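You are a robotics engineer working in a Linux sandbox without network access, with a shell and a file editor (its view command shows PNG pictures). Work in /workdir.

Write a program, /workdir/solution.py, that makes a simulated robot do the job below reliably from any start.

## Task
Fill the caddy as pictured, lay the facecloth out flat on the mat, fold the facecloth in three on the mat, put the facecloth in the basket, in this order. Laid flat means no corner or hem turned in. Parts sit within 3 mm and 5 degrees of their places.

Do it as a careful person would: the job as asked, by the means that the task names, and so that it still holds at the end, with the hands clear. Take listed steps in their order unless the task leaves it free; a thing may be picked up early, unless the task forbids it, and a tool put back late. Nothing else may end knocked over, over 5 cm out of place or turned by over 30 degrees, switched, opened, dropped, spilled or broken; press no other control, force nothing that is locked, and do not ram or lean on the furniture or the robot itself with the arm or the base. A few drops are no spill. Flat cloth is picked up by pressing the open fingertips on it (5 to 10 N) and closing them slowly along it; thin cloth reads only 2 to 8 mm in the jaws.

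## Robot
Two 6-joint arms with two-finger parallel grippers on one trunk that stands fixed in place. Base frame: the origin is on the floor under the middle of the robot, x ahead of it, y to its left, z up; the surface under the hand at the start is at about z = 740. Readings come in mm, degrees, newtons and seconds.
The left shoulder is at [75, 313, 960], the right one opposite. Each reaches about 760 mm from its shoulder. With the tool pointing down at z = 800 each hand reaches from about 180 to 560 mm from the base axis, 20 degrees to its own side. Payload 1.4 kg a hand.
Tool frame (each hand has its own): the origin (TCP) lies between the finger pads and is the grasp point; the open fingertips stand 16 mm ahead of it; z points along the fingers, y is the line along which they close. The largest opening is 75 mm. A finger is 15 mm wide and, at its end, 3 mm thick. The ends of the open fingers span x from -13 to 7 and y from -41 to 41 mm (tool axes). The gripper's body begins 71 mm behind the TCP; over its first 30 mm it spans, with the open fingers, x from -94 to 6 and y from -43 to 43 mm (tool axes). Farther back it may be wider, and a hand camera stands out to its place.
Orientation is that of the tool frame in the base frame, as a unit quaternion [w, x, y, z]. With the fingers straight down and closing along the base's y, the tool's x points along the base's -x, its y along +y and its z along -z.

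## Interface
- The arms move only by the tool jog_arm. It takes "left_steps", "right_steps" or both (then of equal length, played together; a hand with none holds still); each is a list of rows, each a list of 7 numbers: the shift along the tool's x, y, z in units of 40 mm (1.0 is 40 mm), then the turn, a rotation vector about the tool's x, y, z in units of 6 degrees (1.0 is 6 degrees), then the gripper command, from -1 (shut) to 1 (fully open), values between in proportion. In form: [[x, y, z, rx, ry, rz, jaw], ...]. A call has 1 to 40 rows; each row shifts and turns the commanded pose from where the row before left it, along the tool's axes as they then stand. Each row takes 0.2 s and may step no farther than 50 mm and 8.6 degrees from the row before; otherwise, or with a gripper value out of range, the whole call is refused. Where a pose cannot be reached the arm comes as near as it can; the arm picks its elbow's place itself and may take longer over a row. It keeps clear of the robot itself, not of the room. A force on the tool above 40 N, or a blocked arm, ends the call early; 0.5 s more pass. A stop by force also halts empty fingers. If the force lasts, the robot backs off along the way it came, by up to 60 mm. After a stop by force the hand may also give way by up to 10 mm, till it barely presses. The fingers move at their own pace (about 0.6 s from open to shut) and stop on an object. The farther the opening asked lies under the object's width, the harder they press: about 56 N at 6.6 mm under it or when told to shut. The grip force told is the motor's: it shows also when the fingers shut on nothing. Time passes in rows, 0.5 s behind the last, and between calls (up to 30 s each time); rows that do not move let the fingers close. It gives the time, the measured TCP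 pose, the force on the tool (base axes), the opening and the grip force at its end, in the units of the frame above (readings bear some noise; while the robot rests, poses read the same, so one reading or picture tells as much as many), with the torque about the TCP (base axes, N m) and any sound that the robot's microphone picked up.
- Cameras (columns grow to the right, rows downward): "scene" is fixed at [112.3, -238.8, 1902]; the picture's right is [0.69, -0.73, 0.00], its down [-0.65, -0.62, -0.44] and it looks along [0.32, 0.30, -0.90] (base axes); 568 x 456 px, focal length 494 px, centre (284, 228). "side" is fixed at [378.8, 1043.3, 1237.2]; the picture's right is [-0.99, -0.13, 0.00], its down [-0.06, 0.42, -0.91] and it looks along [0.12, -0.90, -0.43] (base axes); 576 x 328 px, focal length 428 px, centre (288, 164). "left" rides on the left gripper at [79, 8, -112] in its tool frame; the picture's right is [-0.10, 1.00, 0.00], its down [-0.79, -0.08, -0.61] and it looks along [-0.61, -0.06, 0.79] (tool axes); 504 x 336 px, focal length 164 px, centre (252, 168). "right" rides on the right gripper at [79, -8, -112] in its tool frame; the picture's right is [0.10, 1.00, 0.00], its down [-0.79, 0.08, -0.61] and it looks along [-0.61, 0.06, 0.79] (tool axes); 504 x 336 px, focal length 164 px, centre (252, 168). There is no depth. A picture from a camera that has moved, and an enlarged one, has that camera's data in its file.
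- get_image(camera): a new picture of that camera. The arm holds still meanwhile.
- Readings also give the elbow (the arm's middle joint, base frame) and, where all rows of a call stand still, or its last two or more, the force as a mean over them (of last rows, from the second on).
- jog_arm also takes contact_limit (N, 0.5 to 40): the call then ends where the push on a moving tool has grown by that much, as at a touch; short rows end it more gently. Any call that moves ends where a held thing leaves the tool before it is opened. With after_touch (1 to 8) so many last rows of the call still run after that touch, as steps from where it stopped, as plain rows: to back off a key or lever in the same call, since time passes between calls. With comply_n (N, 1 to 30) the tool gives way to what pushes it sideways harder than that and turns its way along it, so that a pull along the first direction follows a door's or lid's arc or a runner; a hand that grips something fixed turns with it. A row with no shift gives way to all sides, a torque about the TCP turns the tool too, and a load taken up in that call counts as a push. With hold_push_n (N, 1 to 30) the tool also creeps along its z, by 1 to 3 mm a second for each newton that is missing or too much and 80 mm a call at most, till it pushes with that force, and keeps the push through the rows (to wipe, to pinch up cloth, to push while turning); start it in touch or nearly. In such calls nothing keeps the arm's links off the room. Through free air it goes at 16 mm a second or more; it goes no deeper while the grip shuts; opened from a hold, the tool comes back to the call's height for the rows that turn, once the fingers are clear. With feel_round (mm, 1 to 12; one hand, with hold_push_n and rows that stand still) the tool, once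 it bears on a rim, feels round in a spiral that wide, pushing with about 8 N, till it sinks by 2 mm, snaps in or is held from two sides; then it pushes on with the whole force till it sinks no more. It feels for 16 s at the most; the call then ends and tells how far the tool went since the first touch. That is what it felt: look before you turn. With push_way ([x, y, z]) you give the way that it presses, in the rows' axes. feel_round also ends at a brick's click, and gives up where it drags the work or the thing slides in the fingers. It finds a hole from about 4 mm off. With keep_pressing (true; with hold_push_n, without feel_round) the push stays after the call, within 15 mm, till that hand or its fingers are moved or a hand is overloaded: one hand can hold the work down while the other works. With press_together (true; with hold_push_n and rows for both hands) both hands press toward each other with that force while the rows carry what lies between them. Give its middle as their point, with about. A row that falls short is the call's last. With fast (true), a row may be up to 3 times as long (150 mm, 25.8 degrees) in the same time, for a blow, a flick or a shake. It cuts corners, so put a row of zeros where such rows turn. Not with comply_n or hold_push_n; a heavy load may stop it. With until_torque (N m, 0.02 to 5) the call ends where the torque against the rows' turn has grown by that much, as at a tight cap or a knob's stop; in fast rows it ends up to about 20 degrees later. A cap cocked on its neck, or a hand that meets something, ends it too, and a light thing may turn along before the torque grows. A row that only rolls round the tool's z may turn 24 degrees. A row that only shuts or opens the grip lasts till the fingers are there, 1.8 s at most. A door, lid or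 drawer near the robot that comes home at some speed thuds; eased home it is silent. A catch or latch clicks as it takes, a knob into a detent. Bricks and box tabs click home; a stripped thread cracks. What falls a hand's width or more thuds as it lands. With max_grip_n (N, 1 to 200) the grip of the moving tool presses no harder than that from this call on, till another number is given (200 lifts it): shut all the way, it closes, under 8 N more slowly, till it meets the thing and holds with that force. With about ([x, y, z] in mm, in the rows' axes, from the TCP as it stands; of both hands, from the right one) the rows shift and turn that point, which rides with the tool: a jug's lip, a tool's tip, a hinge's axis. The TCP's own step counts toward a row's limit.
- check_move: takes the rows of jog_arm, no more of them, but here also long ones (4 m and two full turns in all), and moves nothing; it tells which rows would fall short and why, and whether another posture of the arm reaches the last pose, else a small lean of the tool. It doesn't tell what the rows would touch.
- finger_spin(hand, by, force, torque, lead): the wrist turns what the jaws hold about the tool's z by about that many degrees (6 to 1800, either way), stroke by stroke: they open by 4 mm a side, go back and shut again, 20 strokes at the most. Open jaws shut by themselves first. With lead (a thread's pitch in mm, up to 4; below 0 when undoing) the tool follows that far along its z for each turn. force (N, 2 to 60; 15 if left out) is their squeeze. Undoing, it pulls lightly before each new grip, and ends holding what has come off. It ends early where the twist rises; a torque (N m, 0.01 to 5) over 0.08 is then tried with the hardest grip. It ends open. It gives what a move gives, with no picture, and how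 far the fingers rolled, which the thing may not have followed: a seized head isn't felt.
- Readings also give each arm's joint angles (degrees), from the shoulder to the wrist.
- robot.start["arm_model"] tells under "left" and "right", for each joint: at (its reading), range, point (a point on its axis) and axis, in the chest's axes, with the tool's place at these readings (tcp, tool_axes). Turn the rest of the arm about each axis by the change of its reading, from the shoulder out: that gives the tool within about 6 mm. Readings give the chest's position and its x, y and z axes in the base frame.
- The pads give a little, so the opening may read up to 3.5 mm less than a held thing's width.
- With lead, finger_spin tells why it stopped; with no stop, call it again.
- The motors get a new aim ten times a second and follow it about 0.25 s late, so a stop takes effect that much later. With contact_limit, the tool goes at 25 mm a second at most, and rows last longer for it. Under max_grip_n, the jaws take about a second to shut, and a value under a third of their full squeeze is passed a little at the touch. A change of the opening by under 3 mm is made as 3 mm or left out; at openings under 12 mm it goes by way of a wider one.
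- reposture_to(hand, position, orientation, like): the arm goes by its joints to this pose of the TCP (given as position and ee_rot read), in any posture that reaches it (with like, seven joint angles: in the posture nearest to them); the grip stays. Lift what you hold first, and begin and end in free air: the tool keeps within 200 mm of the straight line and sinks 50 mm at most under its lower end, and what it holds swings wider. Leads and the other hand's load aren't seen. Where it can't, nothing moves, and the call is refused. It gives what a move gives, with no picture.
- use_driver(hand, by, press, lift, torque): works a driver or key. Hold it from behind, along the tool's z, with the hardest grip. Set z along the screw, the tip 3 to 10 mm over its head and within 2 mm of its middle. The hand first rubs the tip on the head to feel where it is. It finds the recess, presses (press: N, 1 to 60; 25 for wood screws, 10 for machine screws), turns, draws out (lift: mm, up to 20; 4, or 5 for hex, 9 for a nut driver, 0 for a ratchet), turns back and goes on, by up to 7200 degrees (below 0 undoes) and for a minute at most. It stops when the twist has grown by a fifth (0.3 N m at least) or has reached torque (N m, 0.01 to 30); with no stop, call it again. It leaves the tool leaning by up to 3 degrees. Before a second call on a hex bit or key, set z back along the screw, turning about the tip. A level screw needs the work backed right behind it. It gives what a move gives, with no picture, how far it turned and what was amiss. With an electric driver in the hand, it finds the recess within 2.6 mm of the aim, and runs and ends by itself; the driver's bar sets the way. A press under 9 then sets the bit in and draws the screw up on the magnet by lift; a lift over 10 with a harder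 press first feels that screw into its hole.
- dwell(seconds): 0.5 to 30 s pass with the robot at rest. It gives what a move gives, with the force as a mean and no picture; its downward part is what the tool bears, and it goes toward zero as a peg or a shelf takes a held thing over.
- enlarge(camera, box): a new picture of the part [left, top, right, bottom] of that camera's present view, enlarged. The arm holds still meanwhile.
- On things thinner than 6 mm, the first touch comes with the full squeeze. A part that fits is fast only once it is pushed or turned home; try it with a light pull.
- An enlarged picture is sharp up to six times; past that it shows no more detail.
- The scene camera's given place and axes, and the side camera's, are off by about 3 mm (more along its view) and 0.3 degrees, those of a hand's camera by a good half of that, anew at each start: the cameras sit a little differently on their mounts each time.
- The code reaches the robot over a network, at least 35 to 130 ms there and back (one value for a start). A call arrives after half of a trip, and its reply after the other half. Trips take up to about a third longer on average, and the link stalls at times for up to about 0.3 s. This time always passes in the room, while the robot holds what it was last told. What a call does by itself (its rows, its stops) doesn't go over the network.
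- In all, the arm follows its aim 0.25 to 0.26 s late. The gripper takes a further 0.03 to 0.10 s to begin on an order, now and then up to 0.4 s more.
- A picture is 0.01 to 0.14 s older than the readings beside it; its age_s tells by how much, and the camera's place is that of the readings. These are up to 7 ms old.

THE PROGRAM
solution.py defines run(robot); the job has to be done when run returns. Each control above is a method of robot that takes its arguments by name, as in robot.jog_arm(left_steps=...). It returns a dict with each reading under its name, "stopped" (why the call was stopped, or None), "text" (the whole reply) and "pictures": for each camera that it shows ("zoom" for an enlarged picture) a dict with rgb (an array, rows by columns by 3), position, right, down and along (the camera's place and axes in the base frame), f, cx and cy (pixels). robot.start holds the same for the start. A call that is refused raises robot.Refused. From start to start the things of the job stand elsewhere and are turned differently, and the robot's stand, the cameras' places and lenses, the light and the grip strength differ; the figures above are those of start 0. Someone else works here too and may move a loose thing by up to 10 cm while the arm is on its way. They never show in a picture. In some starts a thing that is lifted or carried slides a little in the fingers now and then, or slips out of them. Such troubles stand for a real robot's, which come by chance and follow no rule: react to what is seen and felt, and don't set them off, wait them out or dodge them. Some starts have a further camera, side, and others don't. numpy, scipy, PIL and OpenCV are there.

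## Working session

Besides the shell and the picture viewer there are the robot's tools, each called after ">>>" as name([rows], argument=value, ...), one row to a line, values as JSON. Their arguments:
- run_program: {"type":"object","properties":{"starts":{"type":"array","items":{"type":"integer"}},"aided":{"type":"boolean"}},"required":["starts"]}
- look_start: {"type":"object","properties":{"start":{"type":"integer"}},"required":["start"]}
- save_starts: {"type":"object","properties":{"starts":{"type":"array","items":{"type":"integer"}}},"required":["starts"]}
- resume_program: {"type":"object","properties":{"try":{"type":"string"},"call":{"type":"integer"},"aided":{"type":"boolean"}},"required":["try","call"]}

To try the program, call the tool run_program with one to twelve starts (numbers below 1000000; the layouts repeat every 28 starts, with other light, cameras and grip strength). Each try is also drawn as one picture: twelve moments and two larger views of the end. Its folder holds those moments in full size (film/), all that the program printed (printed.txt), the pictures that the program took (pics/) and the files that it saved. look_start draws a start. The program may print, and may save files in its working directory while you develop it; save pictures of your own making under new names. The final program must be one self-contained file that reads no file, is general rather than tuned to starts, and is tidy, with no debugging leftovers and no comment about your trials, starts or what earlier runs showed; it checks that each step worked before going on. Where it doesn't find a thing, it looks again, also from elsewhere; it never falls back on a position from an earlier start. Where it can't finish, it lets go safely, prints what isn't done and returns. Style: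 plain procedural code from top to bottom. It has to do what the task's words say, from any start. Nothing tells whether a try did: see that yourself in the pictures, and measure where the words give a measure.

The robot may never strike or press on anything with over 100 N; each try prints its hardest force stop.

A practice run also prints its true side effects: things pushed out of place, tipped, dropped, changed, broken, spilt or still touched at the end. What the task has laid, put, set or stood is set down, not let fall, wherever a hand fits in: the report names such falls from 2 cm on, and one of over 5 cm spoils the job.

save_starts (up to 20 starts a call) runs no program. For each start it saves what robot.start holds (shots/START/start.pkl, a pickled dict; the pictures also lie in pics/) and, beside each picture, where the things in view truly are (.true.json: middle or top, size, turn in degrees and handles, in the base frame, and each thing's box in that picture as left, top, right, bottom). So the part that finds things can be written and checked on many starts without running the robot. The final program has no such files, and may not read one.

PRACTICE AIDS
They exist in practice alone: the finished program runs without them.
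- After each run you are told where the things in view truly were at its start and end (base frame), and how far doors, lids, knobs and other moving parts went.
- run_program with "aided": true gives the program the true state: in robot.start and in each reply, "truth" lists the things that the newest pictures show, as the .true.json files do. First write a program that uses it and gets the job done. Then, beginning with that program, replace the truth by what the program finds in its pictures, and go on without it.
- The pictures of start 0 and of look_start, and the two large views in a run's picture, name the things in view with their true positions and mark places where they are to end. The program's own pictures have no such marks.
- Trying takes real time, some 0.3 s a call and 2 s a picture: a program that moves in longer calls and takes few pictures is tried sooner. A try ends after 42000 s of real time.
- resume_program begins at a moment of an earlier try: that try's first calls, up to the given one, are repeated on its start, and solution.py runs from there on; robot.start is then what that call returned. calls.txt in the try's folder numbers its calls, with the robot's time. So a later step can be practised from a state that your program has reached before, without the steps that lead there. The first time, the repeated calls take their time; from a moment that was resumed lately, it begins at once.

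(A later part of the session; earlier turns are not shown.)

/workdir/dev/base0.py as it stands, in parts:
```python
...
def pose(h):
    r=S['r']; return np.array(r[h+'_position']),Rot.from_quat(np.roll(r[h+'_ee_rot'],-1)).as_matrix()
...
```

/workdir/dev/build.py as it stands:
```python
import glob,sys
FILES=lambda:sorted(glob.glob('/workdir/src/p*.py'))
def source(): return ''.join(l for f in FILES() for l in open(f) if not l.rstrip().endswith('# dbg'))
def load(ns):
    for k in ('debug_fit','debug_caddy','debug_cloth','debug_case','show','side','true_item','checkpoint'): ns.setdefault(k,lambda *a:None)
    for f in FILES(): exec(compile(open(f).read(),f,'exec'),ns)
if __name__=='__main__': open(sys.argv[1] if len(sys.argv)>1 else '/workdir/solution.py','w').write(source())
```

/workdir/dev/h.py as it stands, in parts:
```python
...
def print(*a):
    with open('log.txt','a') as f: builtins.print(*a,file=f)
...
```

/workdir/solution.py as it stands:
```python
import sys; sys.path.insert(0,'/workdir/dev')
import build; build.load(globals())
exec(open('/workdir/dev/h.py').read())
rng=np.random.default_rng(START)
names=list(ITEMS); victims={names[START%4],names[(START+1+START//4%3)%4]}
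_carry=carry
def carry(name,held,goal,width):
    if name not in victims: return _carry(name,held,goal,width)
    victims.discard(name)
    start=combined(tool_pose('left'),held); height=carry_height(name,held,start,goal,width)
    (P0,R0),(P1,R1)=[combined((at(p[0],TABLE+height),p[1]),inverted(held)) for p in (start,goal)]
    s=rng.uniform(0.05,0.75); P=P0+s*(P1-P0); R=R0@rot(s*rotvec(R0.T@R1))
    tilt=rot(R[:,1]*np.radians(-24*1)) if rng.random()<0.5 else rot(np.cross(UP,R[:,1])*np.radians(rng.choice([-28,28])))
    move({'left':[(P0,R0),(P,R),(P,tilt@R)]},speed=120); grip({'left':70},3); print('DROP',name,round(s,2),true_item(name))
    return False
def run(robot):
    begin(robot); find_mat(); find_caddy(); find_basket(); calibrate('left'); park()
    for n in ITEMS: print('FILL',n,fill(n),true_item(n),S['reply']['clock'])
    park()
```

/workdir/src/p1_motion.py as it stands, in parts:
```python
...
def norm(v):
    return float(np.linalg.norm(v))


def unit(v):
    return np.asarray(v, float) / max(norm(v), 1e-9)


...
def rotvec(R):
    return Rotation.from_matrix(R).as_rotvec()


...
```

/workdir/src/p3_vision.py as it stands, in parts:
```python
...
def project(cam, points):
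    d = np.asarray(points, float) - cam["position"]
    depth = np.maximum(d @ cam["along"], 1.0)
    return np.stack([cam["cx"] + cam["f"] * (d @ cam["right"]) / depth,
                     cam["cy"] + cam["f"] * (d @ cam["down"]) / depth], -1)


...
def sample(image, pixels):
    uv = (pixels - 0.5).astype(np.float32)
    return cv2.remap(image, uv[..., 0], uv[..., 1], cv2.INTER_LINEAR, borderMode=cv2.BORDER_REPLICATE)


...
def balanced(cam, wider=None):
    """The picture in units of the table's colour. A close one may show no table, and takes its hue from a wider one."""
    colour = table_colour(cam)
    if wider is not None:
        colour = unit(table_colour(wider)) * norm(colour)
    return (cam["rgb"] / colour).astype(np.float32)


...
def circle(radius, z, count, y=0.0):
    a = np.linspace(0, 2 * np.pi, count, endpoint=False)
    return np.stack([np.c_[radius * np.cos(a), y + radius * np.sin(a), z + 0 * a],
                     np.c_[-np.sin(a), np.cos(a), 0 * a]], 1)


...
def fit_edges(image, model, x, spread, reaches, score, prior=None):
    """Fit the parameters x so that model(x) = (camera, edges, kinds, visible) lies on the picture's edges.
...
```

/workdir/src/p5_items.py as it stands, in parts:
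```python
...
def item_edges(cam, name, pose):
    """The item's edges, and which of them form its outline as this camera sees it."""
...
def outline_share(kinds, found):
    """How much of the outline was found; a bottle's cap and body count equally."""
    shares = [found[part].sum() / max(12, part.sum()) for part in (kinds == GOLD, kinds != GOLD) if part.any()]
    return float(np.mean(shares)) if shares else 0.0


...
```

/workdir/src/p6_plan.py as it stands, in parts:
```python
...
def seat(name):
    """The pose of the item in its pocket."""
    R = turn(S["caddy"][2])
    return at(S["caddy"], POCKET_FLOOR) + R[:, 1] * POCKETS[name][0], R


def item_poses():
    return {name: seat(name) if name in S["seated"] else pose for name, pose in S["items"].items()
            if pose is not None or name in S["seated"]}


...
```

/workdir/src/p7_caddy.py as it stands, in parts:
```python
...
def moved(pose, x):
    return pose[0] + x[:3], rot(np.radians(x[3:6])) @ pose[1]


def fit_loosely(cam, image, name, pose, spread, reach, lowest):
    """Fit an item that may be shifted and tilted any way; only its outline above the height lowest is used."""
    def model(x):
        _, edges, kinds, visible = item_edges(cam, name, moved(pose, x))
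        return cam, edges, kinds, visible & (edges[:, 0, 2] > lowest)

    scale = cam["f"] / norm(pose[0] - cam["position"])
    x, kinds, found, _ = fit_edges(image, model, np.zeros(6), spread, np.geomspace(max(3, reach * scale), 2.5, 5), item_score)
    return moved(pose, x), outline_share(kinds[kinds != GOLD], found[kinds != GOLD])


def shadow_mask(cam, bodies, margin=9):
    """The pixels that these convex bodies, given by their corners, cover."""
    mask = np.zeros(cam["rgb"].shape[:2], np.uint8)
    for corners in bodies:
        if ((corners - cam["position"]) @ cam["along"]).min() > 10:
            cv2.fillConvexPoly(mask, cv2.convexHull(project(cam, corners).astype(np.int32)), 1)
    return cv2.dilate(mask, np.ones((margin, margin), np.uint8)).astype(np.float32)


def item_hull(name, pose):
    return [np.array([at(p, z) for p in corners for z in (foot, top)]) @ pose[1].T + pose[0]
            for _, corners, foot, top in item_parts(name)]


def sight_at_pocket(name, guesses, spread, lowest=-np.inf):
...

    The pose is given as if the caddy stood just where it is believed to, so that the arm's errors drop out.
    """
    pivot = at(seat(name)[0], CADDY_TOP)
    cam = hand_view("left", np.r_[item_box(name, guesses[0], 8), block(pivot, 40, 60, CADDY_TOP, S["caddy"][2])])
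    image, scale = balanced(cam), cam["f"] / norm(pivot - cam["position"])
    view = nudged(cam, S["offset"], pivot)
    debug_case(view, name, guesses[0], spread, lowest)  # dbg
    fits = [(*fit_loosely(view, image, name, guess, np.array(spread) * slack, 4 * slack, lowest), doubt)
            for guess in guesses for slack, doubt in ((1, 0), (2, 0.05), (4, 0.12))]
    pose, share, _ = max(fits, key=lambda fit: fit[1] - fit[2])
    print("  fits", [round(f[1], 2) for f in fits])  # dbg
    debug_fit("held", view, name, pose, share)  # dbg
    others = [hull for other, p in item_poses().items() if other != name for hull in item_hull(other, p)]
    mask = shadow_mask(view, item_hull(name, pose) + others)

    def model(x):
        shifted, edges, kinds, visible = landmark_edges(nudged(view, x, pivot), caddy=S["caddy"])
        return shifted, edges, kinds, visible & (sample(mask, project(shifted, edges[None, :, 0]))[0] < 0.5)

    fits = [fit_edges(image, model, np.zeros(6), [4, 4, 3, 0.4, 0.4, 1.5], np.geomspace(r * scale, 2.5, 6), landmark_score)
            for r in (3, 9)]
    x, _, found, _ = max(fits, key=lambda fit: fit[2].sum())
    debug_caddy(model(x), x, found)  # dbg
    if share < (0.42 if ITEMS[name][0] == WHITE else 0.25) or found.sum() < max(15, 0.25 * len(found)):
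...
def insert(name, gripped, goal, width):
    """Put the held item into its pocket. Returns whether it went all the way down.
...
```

```bash
cd /workdir/runs && for d in 024_*; do echo $d $(grep -c swept $d/log.txt) swept $(grep -c BLOCKED $d/log.txt) blocked $(grep -c "NOT TAKEN" $d/log.txt) nottaken $(grep -c "NO STEP" $d/log.txt) nostep; grep -E "^FILL" $d/log.txt | cut -c1-30 | tr '\n' ';'; echo; done; grep -E "PLAN|DROP|NO STEP|NOT TAKEN|TAKE OUT|FILL|^search|seated" 024_start159/log.txt | cut -c1-220 | head -50
```

```text
024_start158 4 swept 0 blocked 3 nottaken 0 nostep
FILL shampoo True TRUE [ -1.  ;FILL lotion True TRUE [ -1.   ;FILL soap True TRUE [  0.   1.;FILL dental kit True TRUE [  0;
024_start159 4 swept 0 blocked 0 nottaken 0 nostep
FILL shampoo True TRUE [ 25.  ;FILL lotion True TRUE [ -1.   ;FILL soap True TRUE [ -1.  -1.;FILL dental kit True TRUE [  1;
024_start160 4 swept 0 blocked 0 nottaken 0 nostep
FILL shampoo True TRUE [ -1.  ;FILL lotion True TRUE [  1.   ;FILL soap True TRUE [ -1.  -1.;FILL dental kit True TRUE [  1;
024_start161 5 swept 1 blocked 1 nottaken 0 nostep
FILL shampoo True TRUE [ -1.  ;FILL lotion True TRUE [  1.   ;FILL soap True TRUE [ -1.  -1.;FILL dental kit True TRUE [ -1;
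024_start162 4 swept 0 blocked 0 nottaken 0 nostep
FILL shampoo True TRUE [ -1.  ;FILL lotion True TRUE [  0.   ;FILL soap True TRUE [  0.  -1.;FILL dental kit True TRUE [  0;
024_start163 4 swept 0 blocked 0 nottaken 0 nostep
FILL shampoo True TRUE [  1.  ;FILL lotion True TRUE [  0.   ;FILL soap True TRUE [ -1.   0.;FILL dental kit True TRUE [  0;
024_start179 4 swept 0 blocked 0 nottaken 0 nostep
FILL shampoo True TRUE [ -1.  ;FILL lotion True TRUE [ -1.   ;FILL soap True TRUE [ -1.   1.;FILL dental kit True TRUE [  0;
024_start182 4 swept 0 blocked 0 nottaken 0 nostep
FILL shampoo True TRUE [  0.  ;FILL lotion True TRUE [ -1.   ;FILL soap True TRUE [  2.  -1.;FILL dental kit True TRUE [  0;
search 1 shampoo (array([457.1, 336.6, 739.9]), array([0. , 0. , 2.5])) 0.76
search 2 lotion (array([574.4, 347.7, 740. ]), array([ 0. ,  0. , -0.1])) 0.78
search 3 soap (array([514.4, 265.3, 739.8]), array([  0. ,   0. , 118.5])) 0.96
search 4 dental kit (array([529.4, 324.9, 739.9]), array([  0. ,   0. , 154.6])) 1.0
PLAN shampoo True 0 32 [646.5 365.6 746. ] True 21.0
DROP shampoo 0.62 TRUE [-133.    59.   -52.5] tilt 90 yaw -158.0
search 6 shampoo (array([497.8, 460.1, 753.7]), array([88.8, 17.1, 17.1])) 0.84
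search 7 lotion (array([574.4, 347.7, 740. ]), array([ 0. ,  0. , -0.4])) 0.74
search 8 lotion (array([574.2, 347.9, 740. ]), array([ 0. ,  0. , -0.2])) 0.76
search 9 soap (array([514.5, 265.2, 739.8]), array([  0. ,   0. , 118.6])) 0.95
search 10 dental kit (array([529.4, 325. , 739.9]), array([  0. ,   0. , 154.6])) 1.0
PLAN shampoo False 112 0 [491.7  84.7 758. ] False 42.6
search 12 shampoo (array([492.5,  87.1, 757.9]), array([  9. , 122.9, 122.9])) 0.71
search 13 shampoo (array([492.3,  87.2, 757.8]), array([  8.9, 123. , 123. ])) 0.83
search 14 lotion (array([574.4, 347.7, 740. ]), array([ 0. ,  0. , -0.2])) 0.75
search 15 soap (array([514.4, 265.2, 739.8]), array([  0. ,   0. , 118.4])) 0.96
search 16 dental kit (array([529.4, 325. , 739.9]), array([  0. ,   0. , 154.7])) 1.0
PLAN shampoo False -98 0 [491.7  84.7 758. ] False 76.9
search 18 shampoo (array([491.2,  81.8, 758.4]), array([  9.9, 122.4, 122.4])) 0.41
search 19 shampoo (array([493. ,  88.2, 757.8]), array([  9.5, 122.6, 122.6])) 0.73
search 20 shampoo (array([492.6,  88.5, 757.8]), array([  9.8, 122.5, 122.5])) 0.86
search 21 lotion (array([574.3, 347.7, 740. ]), array([ 0. ,  0. , -0.3])) 0.76
search 22 soap (array([514.5, 265.3, 739.8]), array([  0. ,   0. , 118.6])) 0.95
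search 23 dental kit (array([529.4, 324.9, 739.9]), array([  0. ,   0. , 154.7])) 1.0
PLAN shampoo False -99 0 [491.7  84.7 758. ] False 106.6
search 25 shampoo (array([491.6,  84.1, 758.2]), array([ 11.1, 121.8, 121.8])) 0.37
search 26 shampoo (array([491.1,  88.2, 757.9]), array([  9.9, 122.5, 122.5])) 0.73
search 27 shampoo (array([490.8,  88.2, 757.7]), array([ 10. , 122.4, 122.4])) 0.85
search 28 lotion (array([574.4, 347.7, 740. ]), array([ 0. ,  0. , -0.5])) 0.76
search 29 soap (array([514.5, 265.3, 739.8]), array([  0. ,   0. , 118.7])) 0.96
search 30 dental kit (array([529.4, 325. , 739.9]), array([  0. ,   0. , 154.6])) 1.0
PLAN shampoo False -99 0 [491.7  84.7 758. ] False 136.7
search 32 shampoo (array([489.7,  83.2, 758.4]), array([ 10. , 122.4, 122.4])) 0.39
search 33 shampoo (array([492.5,  87.9, 757.9]), array([  9.7, 122.5, 122.5])) 0.74
search 34 shampoo (array([492.2,  88.1, 757.8]), array([  9.9, 122.5, 122.5])) 0.85
search 35 lotion (array([574.4, 347.7, 740. ]), array([ 0. ,  0. , -0.3])) 0.76
search 36 soap (array([514.5, 265.3, 739.8]), array([  0. ,   0. , 118.7])) 0.95
search 37 dental kit (array([529.4, 324.9, 739.9]), array([  0. ,   0. , 154.8])) 1.0
PLAN shampoo False -99 0 [491.7  84.7 758. ] False 166.8
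search 39 shampoo (array([491.2,  83. , 758.4]), array([  9.6, 122.6, 122.6])) 0.39
search 40 shampoo (array([493.9,  86.5, 757.9]), array([  9.1, 122.9, 122.9])) 0.73
search 41 shampoo (array([493.5,  86.6, 757.8]), array([  9.5, 122.7, 122.7])) 0.84
search 42 lotion (array([574.4, 347.8, 740. ]), array([ 0. ,  0. , -0.5])) 0.75
search 43 soap (array([514.4, 265.3, 739.8]), array([  0. ,   0. , 118.5])) 0.96
search 44 dental kit (array([529.4, 325. , 739.8]), array([  0. ,   0. , 154.7])) 1.0
PLAN shampoo False -99 0 [491.7  84.7 758. ] False 197.3
search 46 shampoo (array([492.2,  80.1, 758.4]), array([  9.4, 122.7, 122.7])) 0.35
search 47 shampoo (array([493.1,  86.9, 757.9]), array([ 10.3, 122.3, 122.3])) 0.68
search 48 shampoo (array([492.8,  87. , 757.9]), array([ 10.4, 122.2, 122.2])) 0.84
search 49 lotion (array([574.4, 347.8, 740. ]), array([ 0. ,  0. , -0.3])) 0.77
```

View /workdir/runs/024_start159/film.png

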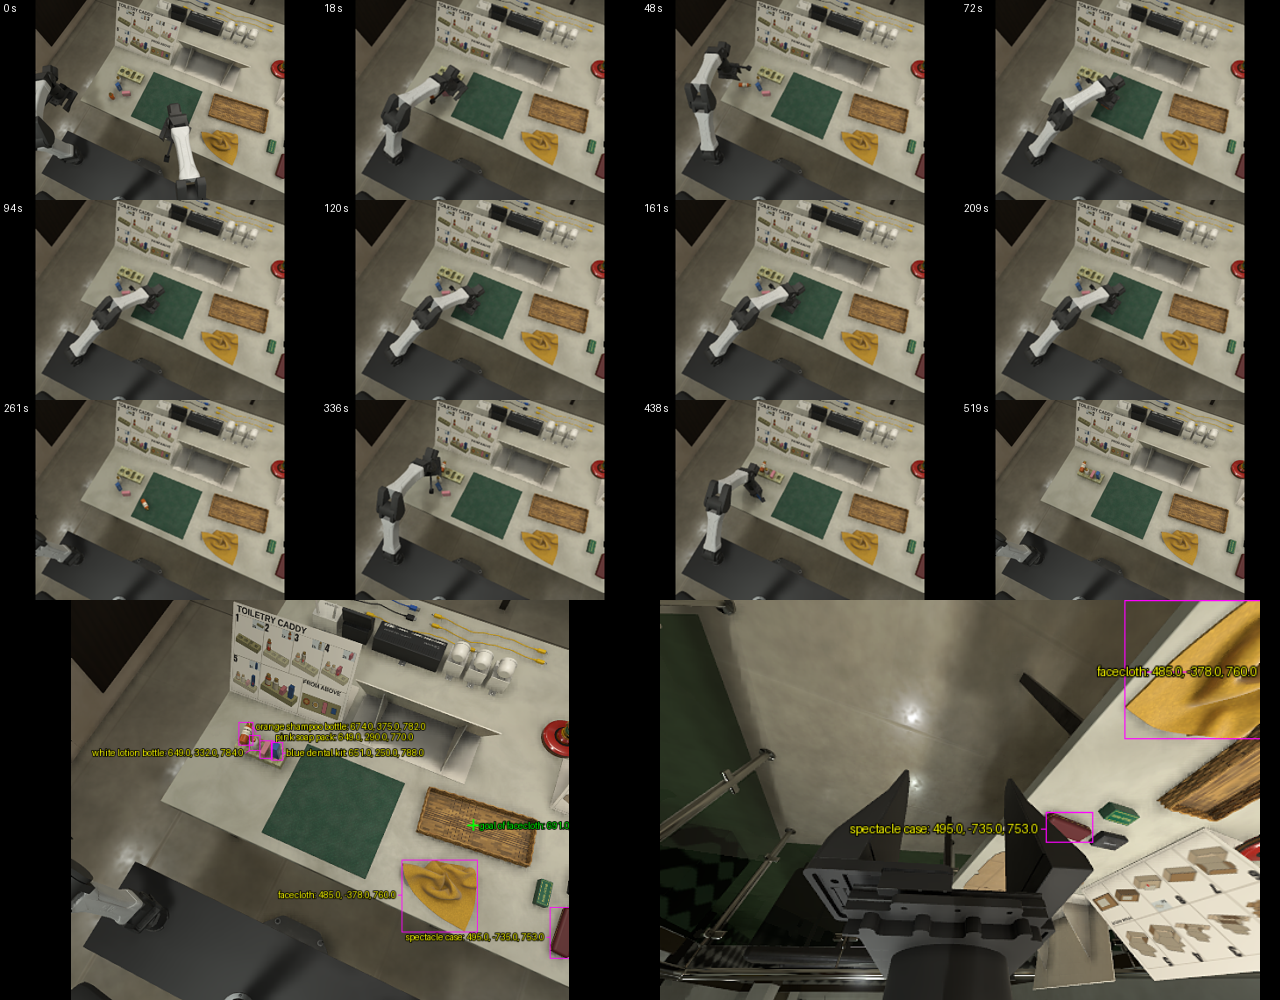

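```bash
cd /workdir/runs && grep -nE "PLAN|DROP|NO STEP|NOT TAKEN|TAKE OUT|FILL|seated|carry|SET DOWN|sight.*shampoo|swept|sunk|held" 024_start159/log.txt | cut -c1-200 | sed -n 4,75p
```

```text
18:PLAN shampoo False 112 0 [491.7  84.7 758. ] False 42.6
19:sight 11 shampoo (array([498. , 459.3, 752.8]), array([88.7, 17.7, 17.7])) 0.78
21:SET DOWN
22:carry 120 None 27.2 TRUE [-149.  -239.    58.5] tilt 89 yaw -7.0
29:PLAN shampoo False -98 0 [491.7  84.7 758. ] False 76.9
30:sight 17 shampoo (array([491.2,  81.7, 758.5]), array([  9.7, 122.6, 122.6])) 0.47
33:SET DOWN
34:carry 45 None 27.0 TRUE [-153.  -238.   -35.5] tilt 90 yaw -9.0
41:PLAN shampoo False -99 0 [491.7  84.7 758. ] False 106.6
42:sight 24 shampoo (array([491.6,  83.9, 758.3]), array([ 10.8, 122. , 122. ])) 0.47
45:SET DOWN
46:carry 45 None 27.2 TRUE [-152.  -239.   -31.5] tilt 90 yaw -10.0
53:PLAN shampoo False -99 0 [491.7  84.7 758. ] False 136.7
54:sight 31 shampoo (array([489.7,  83.2, 758.4]), array([ 10. , 122.4, 122.4])) 0.46
57:SET DOWN
58:carry 45 None 27.0 TRUE [-153.  -237.   -36.5] tilt 90 yaw -9.0
65:PLAN shampoo False -99 0 [491.7  84.7 758. ] False 166.8
66:sight 38 shampoo (array([491.2,  83. , 758.4]), array([  9.7, 122.6, 122.6])) 0.49
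69:SET DOWN
70:carry 45 None 27.2 TRUE [-152.  -239.   -28.5] tilt 90 yaw -9.0
77:PLAN shampoo False -99 0 [491.7  84.7 758. ] False 197.3
78:sight 45 shampoo (array([492.1,  80.8, 758.4]), array([ 10.4, 122.2, 122.2])) 0.49
81:SET DOWN
82:carry 45 None 27.0 TRUE [-153.  -239.   -34.5] tilt 90 yaw -10.0
89:PLAN shampoo False -100 0 [519.8 154.2 758. ] False 226.8
90:sight 52 shampoo (array([492.3,  87. , 758.4]), array([ 11.1, 121.8, 121.8])) 0.5
93:SET DOWN
94:carry 45 None 27.0 TRUE [-154.  -241.   -31.5] tilt 90 yaw 143.0
101:PLAN shampoo False -126 36 [447.7 122.7 744. ] True 259.8
102:sight 59 shampoo (array([520.4, 155.4, 758.1]), array([ 86.7, -28.4, -28.4])) 0.76
104:SET DOWN
105:carry 45 None 27.2 TRUE [-202.  -244.     9.5] tilt 2 yaw -72.0
112:PLAN shampoo True -30 32 [646.5 365.6 746. ] True 292.0
113:sight 65 shampoo (array([461.1, 118.8, 741.9]), array([0. , 0. , 0.4])) 0.85
115:carry 75 None 27.2 TRUE [-2.  -6.  53.5] tilt 0 yaw -34.0
117:held 66 shampoo (array([643.2, 366.5, 780.6]), array([ -2.7, -16.3,  40.3])) 0.59
119:held change [-0.8 -0.6  2.9] [-0.2 -9.4  0. ] foot [-4.3 -1.   9.1] TRUE [-15.   -3.   10.5] tilt 6 yaw -34.0
128:swept shampoo [ 17.1   1.3 -21.8] TRUE [ 15.    3.  -11.5] tilt 31 yaw -40.0 320.0
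129:sunk [ 18.6   1.5 -20.8] TRUE [ 15.    3.  -11.5] tilt 32 yaw -41.0 [2.6, 0.8, 10.3]
133:held 67 shampoo (array([643.5, 365.5, 737.8]), array([ 3.6, -3. ,  0.1])) 0.47
135:seated shampoo (array([-2.5,  1.8, -7.2]), array([ 3.6, -3.1,  0. ])) TRUE [ 25.    3.  -24.5] tilt 90 yaw -81.0
136:FILL shampoo True TRUE [ 25.    3.  -24.5] tilt 90 yaw -81.0 326.0
141:PLAN lotion True 30 32 [646.7 324.6 746. ] True 330.9
145:carry 100 None 27.2 TRUE [-4.   2.  68.5] tilt 1 yaw 63.0
147:held 73 lotion (array([639. , 326.6, 771.1]), array([  1.6,  -5.7, -29.5])) 0.42
149:held change [0.4 0.2 1.5] [-0.4  0.1  0.2] foot [-8.1  0.9  0.8] TRUE [-14.    1.    0.5] tilt 5 yaw 63.0
155:swept lotion [  1.3  -1.4 -18.9] TRUE [ -1.    1.  -17.5] tilt 1 yaw 62.0 359.4
156:sunk [  1.2  -1.9 -23.2] TRUE [ -1.    1.  -21.5] tilt 1 yaw 62.0 [1.1, -0.2, 2.1]
158:held 74 lotion (array([646.5, 323.2, 746.3]), array([-0. , -0.4,  0.5])) 0.69
160:seated lotion (array([-0.4,  0.7, -0.2]), array([-0.2, -0.4,  0.5])) TRUE [ -1.    1.  -22.5] tilt 0 yaw 62.0
161:FILL lotion True TRUE [ -1.    1.  -22.5] tilt 0 yaw 62.0 364.9
165:PLAN dental kit False -26 5 [447.7 122.7 744. ] True 369.7
168:SET DOWN
169:DROP dental kit 0.25 TRUE [-163.    59.   -58.5] tilt 90 yaw -25.0
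174:PLAN soap True -60 32 [646.9 284.6 746. ] True 388.6
177:carry 45 None 17.5 TRUE [-6.  2. 11.] tilt 1 yaw 90.0
179:held 82 soap (array([637.8, 283.5, 772. ]), array([   4.4,   10.1, -179.4])) 0.75
181:held change [4.4 2.2 1.9] [0.  0.8 0.1] foot [-9.2  0.   1.4] TRUE [-12.  -3.   2.] tilt 7 yaw 90.0
187:swept soap [  0.4   0.7 -17.7] TRUE [ -1.  -1. -15.] tilt 1 yaw 90.0 417.0
188:sunk [  0.4  -0.9 -24.5] TRUE [ -1.  -1. -22.] tilt 1 yaw 90.0 [-6.4, -0.1, 3.3]
190:held 83 soap (array([647.7, 285. , 744.8]), array([0.6, 0.1, 0.2])) 0.98
192:seated soap (array([ 0.7, -0.3, -1. ]), array([0.6, 0.1, 0.1])) TRUE [ -1.  -1. -22.] tilt 0 yaw 90.0
193:FILL soap True TRUE [ -1.  -1. -22.] tilt 0 yaw 90.0 422.2
197:PLAN dental kit False 65 0 [430.1 -36.  756.5] False 427.1
200:SET DOWN
201:carry 45 None 19.0 TRUE [-199.  -238.   -21.5] tilt 90 yaw -25.0
204:PLAN dental kit False 66 36 [447.7 122.7 744. ] True 455.1
207:SET DOWN
208:carry 45 None 19.0 TRUE [-205.  -119.    10.5] tilt 178 yaw -114.0
211:PLAN dental kit True -25 32 [647.1 243.6 746. ] True 484.9
214:carry 45 None 19.0 TRUE [ 0.  -5.  23.5] tilt 179 yaw -91.0
216:held 91 dental kit (array([640.9, 243.1, 779.4]), array([ -8. , -10.4, 179.4])) 0.74
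```

```bash
cd /workdir/runs && sed -n 112,136p 024_start159/log.txt | cut -c1-220; cd /workdir && python3 -c "
from PIL import Image
import glob
fs=[glob.glob(f'runs/024_start159/s{n}_*.png')[0] for n in (65,66,67,73)]
ims=[Image.open(f) for f in fs]
W=sum(i.width for i in ims[:2]);H=max(i.height for i in ims)
s=Image.new('RGB',(2*max(i.width for i in ims),2*H))
for k,i in enumerate(ims): s.paste(i,((k%2)*s.width//2,(k//2)*H))
s.save('v/a.png'); print(s.size)"
```

```text
PLAN shampoo True -30 32 [646.5 365.6 746. ] True 292.0
sight 65 shampoo (array([461.1, 118.8, 741.9]), array([0. , 0. , 0.4])) 0.85
gripped left 305.9 P [453.4 123.1 789.4] lag [0.17, 0.8, 0.02, -0.34, 0.05, -0.0] F [-1.71, 1.04, 1.21] w 27.2 20.1 
carry 75 None 27.2 TRUE [-2.  -6.  53.5] tilt 0 yaw -34.0
  fits [0.38, 0.44, 0.59]
held 66 shampoo (array([643.2, 366.5, 780.6]), array([ -2.7, -16.3,  40.3])) 0.59
caddy fit [-1.04, -1.89, -3.53, 0.04, 0.2, -0.01] 146 164
held change [-0.8 -0.6  2.9] [-0.2 -9.4  0. ] foot [-4.3 -1.   9.1] TRUE [-15.   -3.   10.5] tilt 6 yaw -34.0
FELL SHORT ['clock: 315.0', 'left_grip_width: 27.2', 'left_grip_force: 21.2', 'right_grip_width: 75.0', 'right_grip_force: 0.1']
STOPPED 315.0 fell short 8 {'left': (array([640. , 375.4, 811.6]), array([-7.6, 59.1, 58. , 30.2, 90.1,  2.4]), [-6.3, -1.7, 9.5], [[-7.0, 49.0, 74.0, 16.0, 91.0, 2.0], [-8.0, 54.0, 69.0, 22.0, 91.0, 2.0], [-8.0, 60.0, 6
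 touch [13.3  0.  12.3]
 slid [17.  -1.6 12.4]
 slid [16.6 -0.6 12.2]
 right [16.  -0.9 14. ]
 right [17.  -0.2 17.2]
 right [17.1 -1.8 21.8]
swept shampoo [ 17.1   1.3 -21.8] TRUE [ 15.    3.  -11.5] tilt 31 yaw -40.0 320.0
sunk [ 18.6   1.5 -20.8] TRUE [ 15.    3.  -11.5] tilt 32 yaw -41.0 [2.6, 0.8, 10.3]
FELL SHORT ['clock: 326.0', 'left_grip_width: 34.2', 'left_grip_force: 0.1', 'right_grip_width: 75.0', 'right_grip_force: 0.1']
STOPPED 326.0 fell short 4 {'left': (array([639.3, 374.4, 797.2]), array([-7.8, 81. , 14.9, 61.1, 89.1,  2.6]), [0.0, 0.0, 1.5], [[-8.0, 81.0, 15.0, 57.0, 89.0, 3.0], [-8.0, 78.0, 15.0, 58.0, 89.0, 3.0]])}
  fits [0.12, 0.36, 0.47]
held 67 shampoo (array([643.5, 365.5, 737.8]), array([ 3.6, -3. ,  0.1])) 0.47
caddy fit [0.41, 1.88, 0.99, 0.04, -0.06, -0.07] 94 120
seated shampoo (array([-2.5,  1.8, -7.2]), array([ 3.6, -3.1,  0. ])) TRUE [ 25.    3.  -24.5] tilt 90 yaw -81.0
FILL shampoo True TRUE [ 25.    3.  -24.5] tilt 90 yaw -81.0 326.0
(1008, 672)
```

View /workdir/v/a.png

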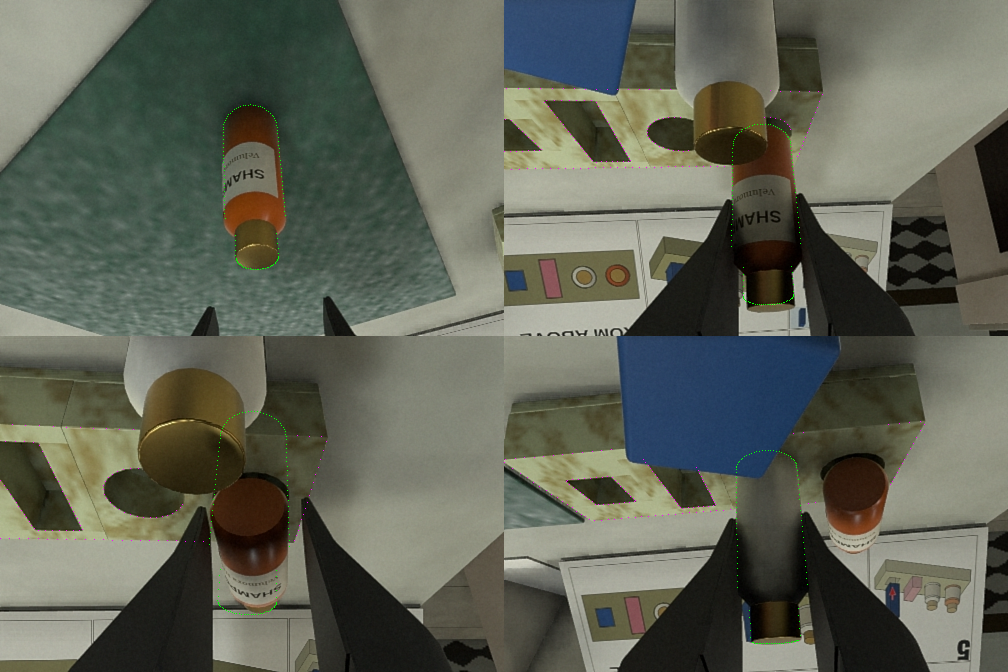

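```bash
cd /workdir && cat dev/t_seat.py | head -40; python3 - <<'E'
import re,glob
import numpy as np
rows=[]
for f in sorted(glob.glob('runs/02[0-4]_*/log.txt')+glob.glob('runs/019_*/log.txt')):
    L=open(f).read().split('\n')
    for i,l in enumerate(L):
        if l.startswith('seated'):
            fits=[x for x in L[i-4:i] if x.startswith('  fits')]
            h=[x for x in L[i-3:i] if x.startswith('held')]
            if not h: continue
            name=re.match(r'seated (shampoo|lotion|soap|dental kit)',l).group(1)
            share=float(h[0].split()[-1])
            m=re.search(r'array\(\[(.*?)\]\), array\(\[(.*?)\]\)',l)
            t=re.search(r'TRUE \[(.*?)\] tilt (\S+)',l)
            rows.append((name,share,fits[0].strip() if fits else '',m and m.group(1),m and m.group(2),t and t.group(1),t and t.group(2),f.split('/')[1],h[0].split()[1]))
for n in ('shampoo','lotion','soap','dental kit'):
    r=sorted([x for x in rows if x[0]==n],key=lambda x:x[1])
    print(n,len(r),np.percentile([x[1] for x in r],[10,25,50]))
    for x in r[:6]: print('  ',x[1:])
    z=[float(x[3].split(',')[2]) for x in r if x[3]]
    print('  z',np.round(np.percentile(z,[0,5,25,50,75,95,100]),1))
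E
```

```text
import sys,os; sys.path.insert(0,'/workdir/dev')
from lib import *
import build; build.load(globals())
np.set_printoptions(precision=1,suppress=True,linewidth=200)
rows={}
for f in sorted(sum((glob.glob(p) for p in sys.argv[1:]),[])):
    D=pickle.load(open(f,'rb')); n=D['name']
    if D.get('case') is None or D['case'][2]<0 or n in BOTTLES: continue
    S.update(caddy=D['caddy'],mat=D['mat'],items=D['items'],seated=D['seated']); cam=D['cam']; im=balanced(cam)
    pose=seat(n); out=[]
    for tilt in (0,-25,25):
        R=pose[1]@rot([0,np.radians(tilt),0])
        mid=middle(n,pose)+UP*abs(tilt)*0.33+pose[1][:,0]*tilt*0.14
        p=(mid-R[:,2]*ITEMS[n][1][2]/2,R)
        fits=[fit_loosely(cam,im,n,p,np.array([1.5,1.5,2,2,2,2])*s,4*s,CADDY_TOP+2) for s in (1,2,4)]
        q,sh=max(zip(fits,(0,0.05,0.12)),key=lambda fit:fit[0][1]-fit[1])[0]
        out.append(f"{sh:.2f}@{np.degrees(np.arccos(q[1][2,2])):.0f}")
    rows.setdefault(n,[]).append((f.split('start')[1][:-9],*out))
for n,v in rows.items():
    print(n)
    for r in sorted(v): print('  ',*r)
shampoo 28 [0.58   0.7125 0.805 ]
   (0.47, 'fits [0.12, 0.36, 0.47]', '-2.5,  1.8, -7.2', ' 3.6, -3.1,  0. ', ' 25.    3.  -24.5', '90', '024_start159', '67')
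   (0.5, 'fits [0.5, 0.52, 0.5]', '-0.4,  0.5, -0.9', '-0.4,  0.4, -0. ', ' -1.    1.  -22.5', '0', '020_start140', '7')
   (0.58, 'fits [0.46, 0.46, 0.58]', ' 1.3,  1.9, -1.2', ' 0.8, -0. , -0.3', ' -1.    1.  -22.5', '0', '020_start141', '7')
   (0.58, 'fits [0.58, 0.46, 0.46]', ' 0.2,  0.4, -0.3', ' 0.2, -0.3,  0.3', ' -1.    0.  -22.5', '0', '020_start145', '7')
   (0.62, 'fits [0.62, 0.67, 0.62]', ' 0.5,  0.6, -1.4', ' 0.7,  0.1, -0. ', '  0.    0.  -22.5', '0', '020_start144', '8')
   (0.62, 'fits [0.62, 0.62, 0.62]', ' 1.2,  0.4, -1.2', '-0.5,  0.1, -0.2', '  0.    1.  -22.5', '0', '020_start149', '7')
  z [-7.2 -1.6 -1.2 -0.9 -0.6 -0.3  0.2]
lotion 28 [0.62 0.68 0.77]
   (0.48, 'fits [0.48, 0.46, 0.5]', ' 0.3, -1.4, -0.8', '-0.5,  0.5, -0.1', ' -1.   -1.  -22.5', '0', '020_start141', '13')
   (0.54, 'fits [0.54, 0.58, 0.58]', ' 1.1,  0.7, -1.2', '-0.2, -0.3,  0. ', '  0.    1.  -22.5', '0', '024_start163', '23')
   (0.62, 'fits [0.62, 0.58, 0.58]', '-0.8,  1.4, -1.2', '0.5, 0.9, 0.6', ' -1.    1.  -22.5', '0', '023_start152', '57')
   (0.62, 'fits [0.54, 0.62, 0.67]', ' 1.1,  0.2, -1.7', ' 0.4, -0.4,  0.1', ' -1.    0.  -22.5', '0', '024_start158', '14')
   (0.62, 'fits [0.62, 0.62, 0.58]', ' 0.9,  0.1, -0.8', '-0.3, -0.2,  0.2', '  0.    0.  -22.5', '0', '024_start162', '25')
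   (0.67, 'fits [0.67, 0.62, 0.6]', ' 0.1,  1.1, -0.9', ' 0.2,  0.2, -0. ', ' -1.    1.  -22.5', '0', '024_start179', '13')
  z [-1.7 -1.3 -1.1 -0.8 -0.2  0.3  0.4]
soap 31 [0.92  0.955 0.98 ]
   (0.82, 'fits [0.67, 0.65, 0.64, 0.82, 0.81, 0.81, 0.44, 0.44, 0.53]', ' 6.2, -0.4, 10.9', '  0.1, -25.7,  -1. ', '  0.  -1. -12.', '54', '023_start157', '37')
   (0.86, 'fits [0.86, 0.86, 0.86, 0.33, 0.53, 0.6, 0.33, 0.57, 0.54]', ' 0.2, -1. , -0.6', '-0.2,  0.6, -0.4', '  0.  -1. -22.', '0', '024_start162', '36')
   (0.87, 'fits [0.46, 0.62, 0.7, 0.87, 0.74, 0.83, 0.23, 0.33, 0.64]', ' 6.7, -0.4, 11.2', '  0.2, -25.8,  -1.9', '  0.  -1. -12.', '54', '023_start157', '34')
   (0.92, 'fits [0.92, 0.94, 0.92, 0.4, 0.54, 0.67, 0.21, 0.69, 0.92]', '-0.3, -1.1, -0.8', '-0.4, -0.1,  0.1', ' -1.  -1. -22.', '0', '020_start143', '21')
   (0.92, 'fits [0.92, 0.97, 0.97, 0.65, 0.68, 0.72, 0.43, 0.69, 0.75]', ' 0.5, -1.1,  0.4', '-0.3,  1. , -0.5', '  0.  -1. -21.', '90', '023_start157', '47')
   (0.94, 'fits [0.58, 0.72, 0.67, 0.54, 0.66, 0.63, 0.94, 0.94, 0.94]', '-6.9, -0.4, 10.3', ' 0.4, 27.6, -0.3', '  4.  -1. -13.', '29', '022_start120', '3')
  z [-1.5 -1.4 -1.  -0.6 -0.2 10.6 11.2]
dental kit 28 [0.914  0.9475 0.98  ]
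   (0.86, 'fits [0.86, 0.85, 0.87, 0.29, 0.31, 0.31, 0.42, 0.47, 0.52]', ' 0.9,  0.3, -1.5', '0.4, 0.6, 0.3', '  1.    0.  -22.5', '0', '023_start156', '50')
   (0.89, 'fits [0.89, 0.85, 0.98, 0.31, 0.31, 0.33, 0.47, 0.42, 0.48]', ' 0.2, -0.1, -1.5', '0.1, 0.3, 0.4', '  0.   -1.  -22.5', '0', '020_start143', '25')
   (0.9, 'fits [0.9, 0.89, 0.89, 0.29, 0.29, 0.29, 0.4, 0.47, 0.48]', ' 0.6, -0.1, -2.1', ' 0.1,  1.2, -0.2', '  0.   -1.  -22.5', '0', '020_start148', '22')
   (0.92, 'fits [0.92, 0.97, 0.98, 0.38, 0.36, 0.36, 0.45, 0.47, 0.53]', ' 0.1,  0.3, -1.3', ' 0.3,  0.7, -0.3', '  0.    0.  -22.5', '0', '020_start142', '22')
   (0.93, 'fits [0.93, 0.93, 0.93, 0.33, 0.33, 0.33, 0.44, 0.42, 0.45]', ' 0.7, -0.4, -3. ', '0.4, 0.5, 0.8', '  0.   -1.  -22.5', '0', '023_start152', '98')
   (0.94, 'fits [0.94, 0.96, 0.96, 0.1, 0.1, 0.36, 0.43, 0.49, 0.51]', ' 0.9,  1.1, -2.4', '0.4, 0.9, 0.1', '  0.    0.  -22.5', '0', '022_start120', '13')
  z [-3.  -2.6 -2.2 -2.  -1.5 -1.1 -1. ]
```

```bash
cd /workdir && cp -r src dev/src_ctx7 && python3 - <<'E'
import re
p='src/p7_caddy.py'; s=open(p).read()
old=s[s.index('def fit_loosely'):s.index('def shadow_mask')]
new='''def fit_loosely(cam, image, name, pose, spread, reach, lowest, hidden):
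    """Fit an item that may be shifted and tilted any way, by its outline above the height lowest and off the mask hidden."""
    def model(x):
        _, edges, kinds, visible = item_edges(cam, name, moved(pose, x))
        return cam, edges, kinds, visible & (edges[:, 0, 2] > lowest) & unmasked(cam, edges, hidden)

    scale = cam["f"] / norm(pose[0] - cam["position"])
    x, kinds, found, _ = fit_edges(image, model, np.zeros(6), spread, np.geomspace(max(3, reach * scale), 2.5, 5), item_score)
    return moved(pose, x), outline_share(kinds[kinds != GOLD], found[kinds != GOLD])


def unmasked(cam, edges, mask):
    return sample(mask, project(cam, edges[None, :, 0]))[0] < 0.5


'''
s=s.replace(old,new)
s=s.replace('''    fits = [(*fit_loosely(view, image, name, guess, np.array(spread) * slack, 4 * slack, lowest), doubt)
''','''    others = [hull for other, p in item_poses().items() if other != name for hull in item_hull(other, p)]
    in_front = shadow_mask(view, [hull for hull in others if (pivot - hull.mean(0))[:2] @ unit(pivot - view["position"])[:2] > 25])
    fits = [(*fit_loosely(view, image, name, guess, np.array(spread) * slack, 4 * slack, lowest, in_front), doubt)
''')
s=s.replace('''    others = [hull for other, p in item_poses().items() if other != name for hull in item_hull(other, p)]
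    mask = shadow_mask''','''    mask = shadow_mask''')
s=s.replace('visible & (sample(mask, project(shifted, edges[None, :, 0]))[0] < 0.5)','visible & unmasked(shifted, edges, mask)')
open(p,'w').write(s)
E
cat > dev/t_occ.py <<'E'
import sys,os; sys.path.insert(0,'/workdir/dev')
from lib import *
import build; build.load(globals())
np.set_printoptions(precision=1,suppress=True,linewidth=200)
n_all=0; big=[]
for f in sorted(sum((glob.glob(p) for p in sys.argv[1:]),[])):
    D=pickle.load(open(f,'rb')); n=D['name']
    if D.get('case') is None: continue
    S.update(caddy=D['caddy'],mat=D['mat'],items=D['items'],seated=D['seated']); cam=D['cam']; im=balanced(cam)
    guess,spread,lowest=D['case']; pivot=at(seat(n)[0],CADDY_TOP)
    others=[hull for other,p in item_poses().items() if other!=n for hull in item_hull(other,p)]
    front=shadow_mask(cam,[hull for hull in others if (pivot-hull.mean(0))[:2]@unit((pivot-cam['position'])[:2])>25])
    _,e,k,v=item_edges(cam,n,guess); hid=(v&(e[:,0,2]>lowest)&~unmasked(cam,e,front)).sum()
    def ch(p): return np.r_[p[0]-guess[0],np.degrees(rotvec(p[1]@guess[1].T))]
    n_all+=1
    if lowest<0: big.append((n,np.abs(ch(D['pose'])[3:5]).max(),f))
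    if not hid: continue
    out=[]
    for m in (front*0,front):
        fits=[(*fit_loosely(cam,im,n,guess,np.array(spread)*s,4*s,lowest,m),d) for s,d in ((1,0),(2,0.05),(4,0.12))]
        p,sh,_=max(fits,key=lambda f:f[1]-f[2]); out.append(f"{[round(f[1],2) for f in fits]} {ch(p)}")
    print(f[5:-9],n,'held' if lowest<0 else 'seat',hid,'of',v.sum(),*out)
print(n_all)
for n in ITEMS: print(n,np.round(sorted(b[1] for b in big if b[0]==n)[-8:],1),len([b for b in big if b[0]==n]))
E
python3 dev/t_occ.py 'runs/02[034]_*/s*_held.pkl'
```

```text
024_start159/s66 shampoo held 23 of 120 [0.38, 0.44, 0.59] [ 3.5  1.8  1.8  1.8 -9.5  0.1] [0.54, 0.6, 0.81] [ 3.5  1.8  1.8  1.8 -9.5  0.1]
024_start159/s73 lotion held 22 of 118 [0.42, 0.32, 0.29] [ 0.8  1.3  0.9  0.3 -0.1  0.1] [0.57, 0.44, 0.4] [ 0.8  1.3  0.9  0.3 -0.1  0.1]
024_start162/s35 soap held 17 of 128 [0.68, 0.67, 0.68] [ 0.6 -0.1  1.1  0.7 -0.3  0.6] [0.77, 0.79, 0.78] [ 0.6 -0.1  1.1  0.7 -0.3  0.6]
024_start162/s36 soap seat 16 of 128 [0.86, 0.86, 0.86] [-0.   0.4 -1.  -0.3  0.6 -0.3] [1.0, 1.0, 1.0] [-0.   0.4 -1.  -0.4  0.4 -0.2]
248
shampoo [1.2 1.2 1.2 1.4 1.4 1.8 2.1 9.5] 30
lotion [0.9 0.9 0.9 0.9 1.3 1.6 1.7 4.6] 29
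soap [1.3 1.4 1.4 1.6 1.8 3.  3.9 4.3] 30
dental kit [1.4 1.6 1.7 2.2 2.4 3.4 3.5 9.5] 47
```

```bash
cd /workdir && cat > dev/t_occ2.py <<'E'
import sys,os; sys.path.insert(0,'/workdir/dev')
from lib import *
import build; build.load(globals())
np.set_printoptions(precision=1,suppress=True,linewidth=200)
ims=[]
for f in sys.argv[1:]:
    D=pickle.load(open(f,'rb')); n=D['name']
    S.update(caddy=D['caddy'],mat=D['mat'],items=D['items'],seated=D['seated']); cam=D['cam']; im=balanced(cam)
    guess,spread,lowest=D['case']
    big=cv2.resize((255*(cam['rgb']/255.)**0.55).astype(np.uint8),None,fx=2,fy=2,interpolation=cv2.INTER_CUBIC)
    for pose,col in ((guess,(0,255,255)),(D['pose'],(0,255,0))):
        _,e,k,v=item_edges(cam,n,pose)
        for p in project(cam,e[v,0]): cv2.circle(big,(int(2*p[0]),int(2*p[1])),1,col,-1)
    c=int(2*project(cam,guess[0])[0]); ims.append(big[:,max(0,c-200):c+200]); print(cam['f'],cam['position'],guess[0],np.degrees(rotvec(guess[1])))
Image.fromarray(np.concatenate(ims,1)).save('v/a.png')
E
grep -n "held change" runs/02[034]_*/log.txt | awk -F'[][]' '{split($4,a," "); if (a[1]^2+a[2]^2>16) print}' | cut -c1-200; python3 dev/t_occ2.py runs/024_start159/s66_held.pkl runs/024_start160/$(ls runs/024_start160 | grep held.pkl | head -1)
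```

```text
runs/020_start148/log.txt:39:held change [-1.1 -2.4  4.2] [1.7 4.8 0.1] foot [-1.8 -2.5  8.3] TRUE [-9.  -3.  11.5] tilt 7 yaw -158.0
runs/023_start153/log.txt:191:held change [ 6.9  2.  -7.1] [-0.9  9.8 -1.6] foot [-15.2  -1.1  15.1] TRUE [-16.   -7.   21.5] tilt 11 yaw -88.0
runs/023_start157/log.txt:96:held change [-5.7 -1.9 -3. ] [-0.6 -4.1  0.4] foot [ 0.5 -4.2 15.5] TRUE [-5. -8. 21.] tilt 47 yaw 89.0
runs/024_start159/log.txt:119:held change [-0.8 -0.6  2.9] [-0.2 -9.4  0. ] foot [-4.3 -1.   9.1] TRUE [-15.   -3.   10.5] tilt 6 yaw -34.0
338.6 [495.3 346.9 865.4] [639.7 364.7 778.9] [-1.1 -6.6 40.4]
342.8 [456.  405.  878.4] [597.  420.8 779.5] [-1.  -6.9 35.5]
```

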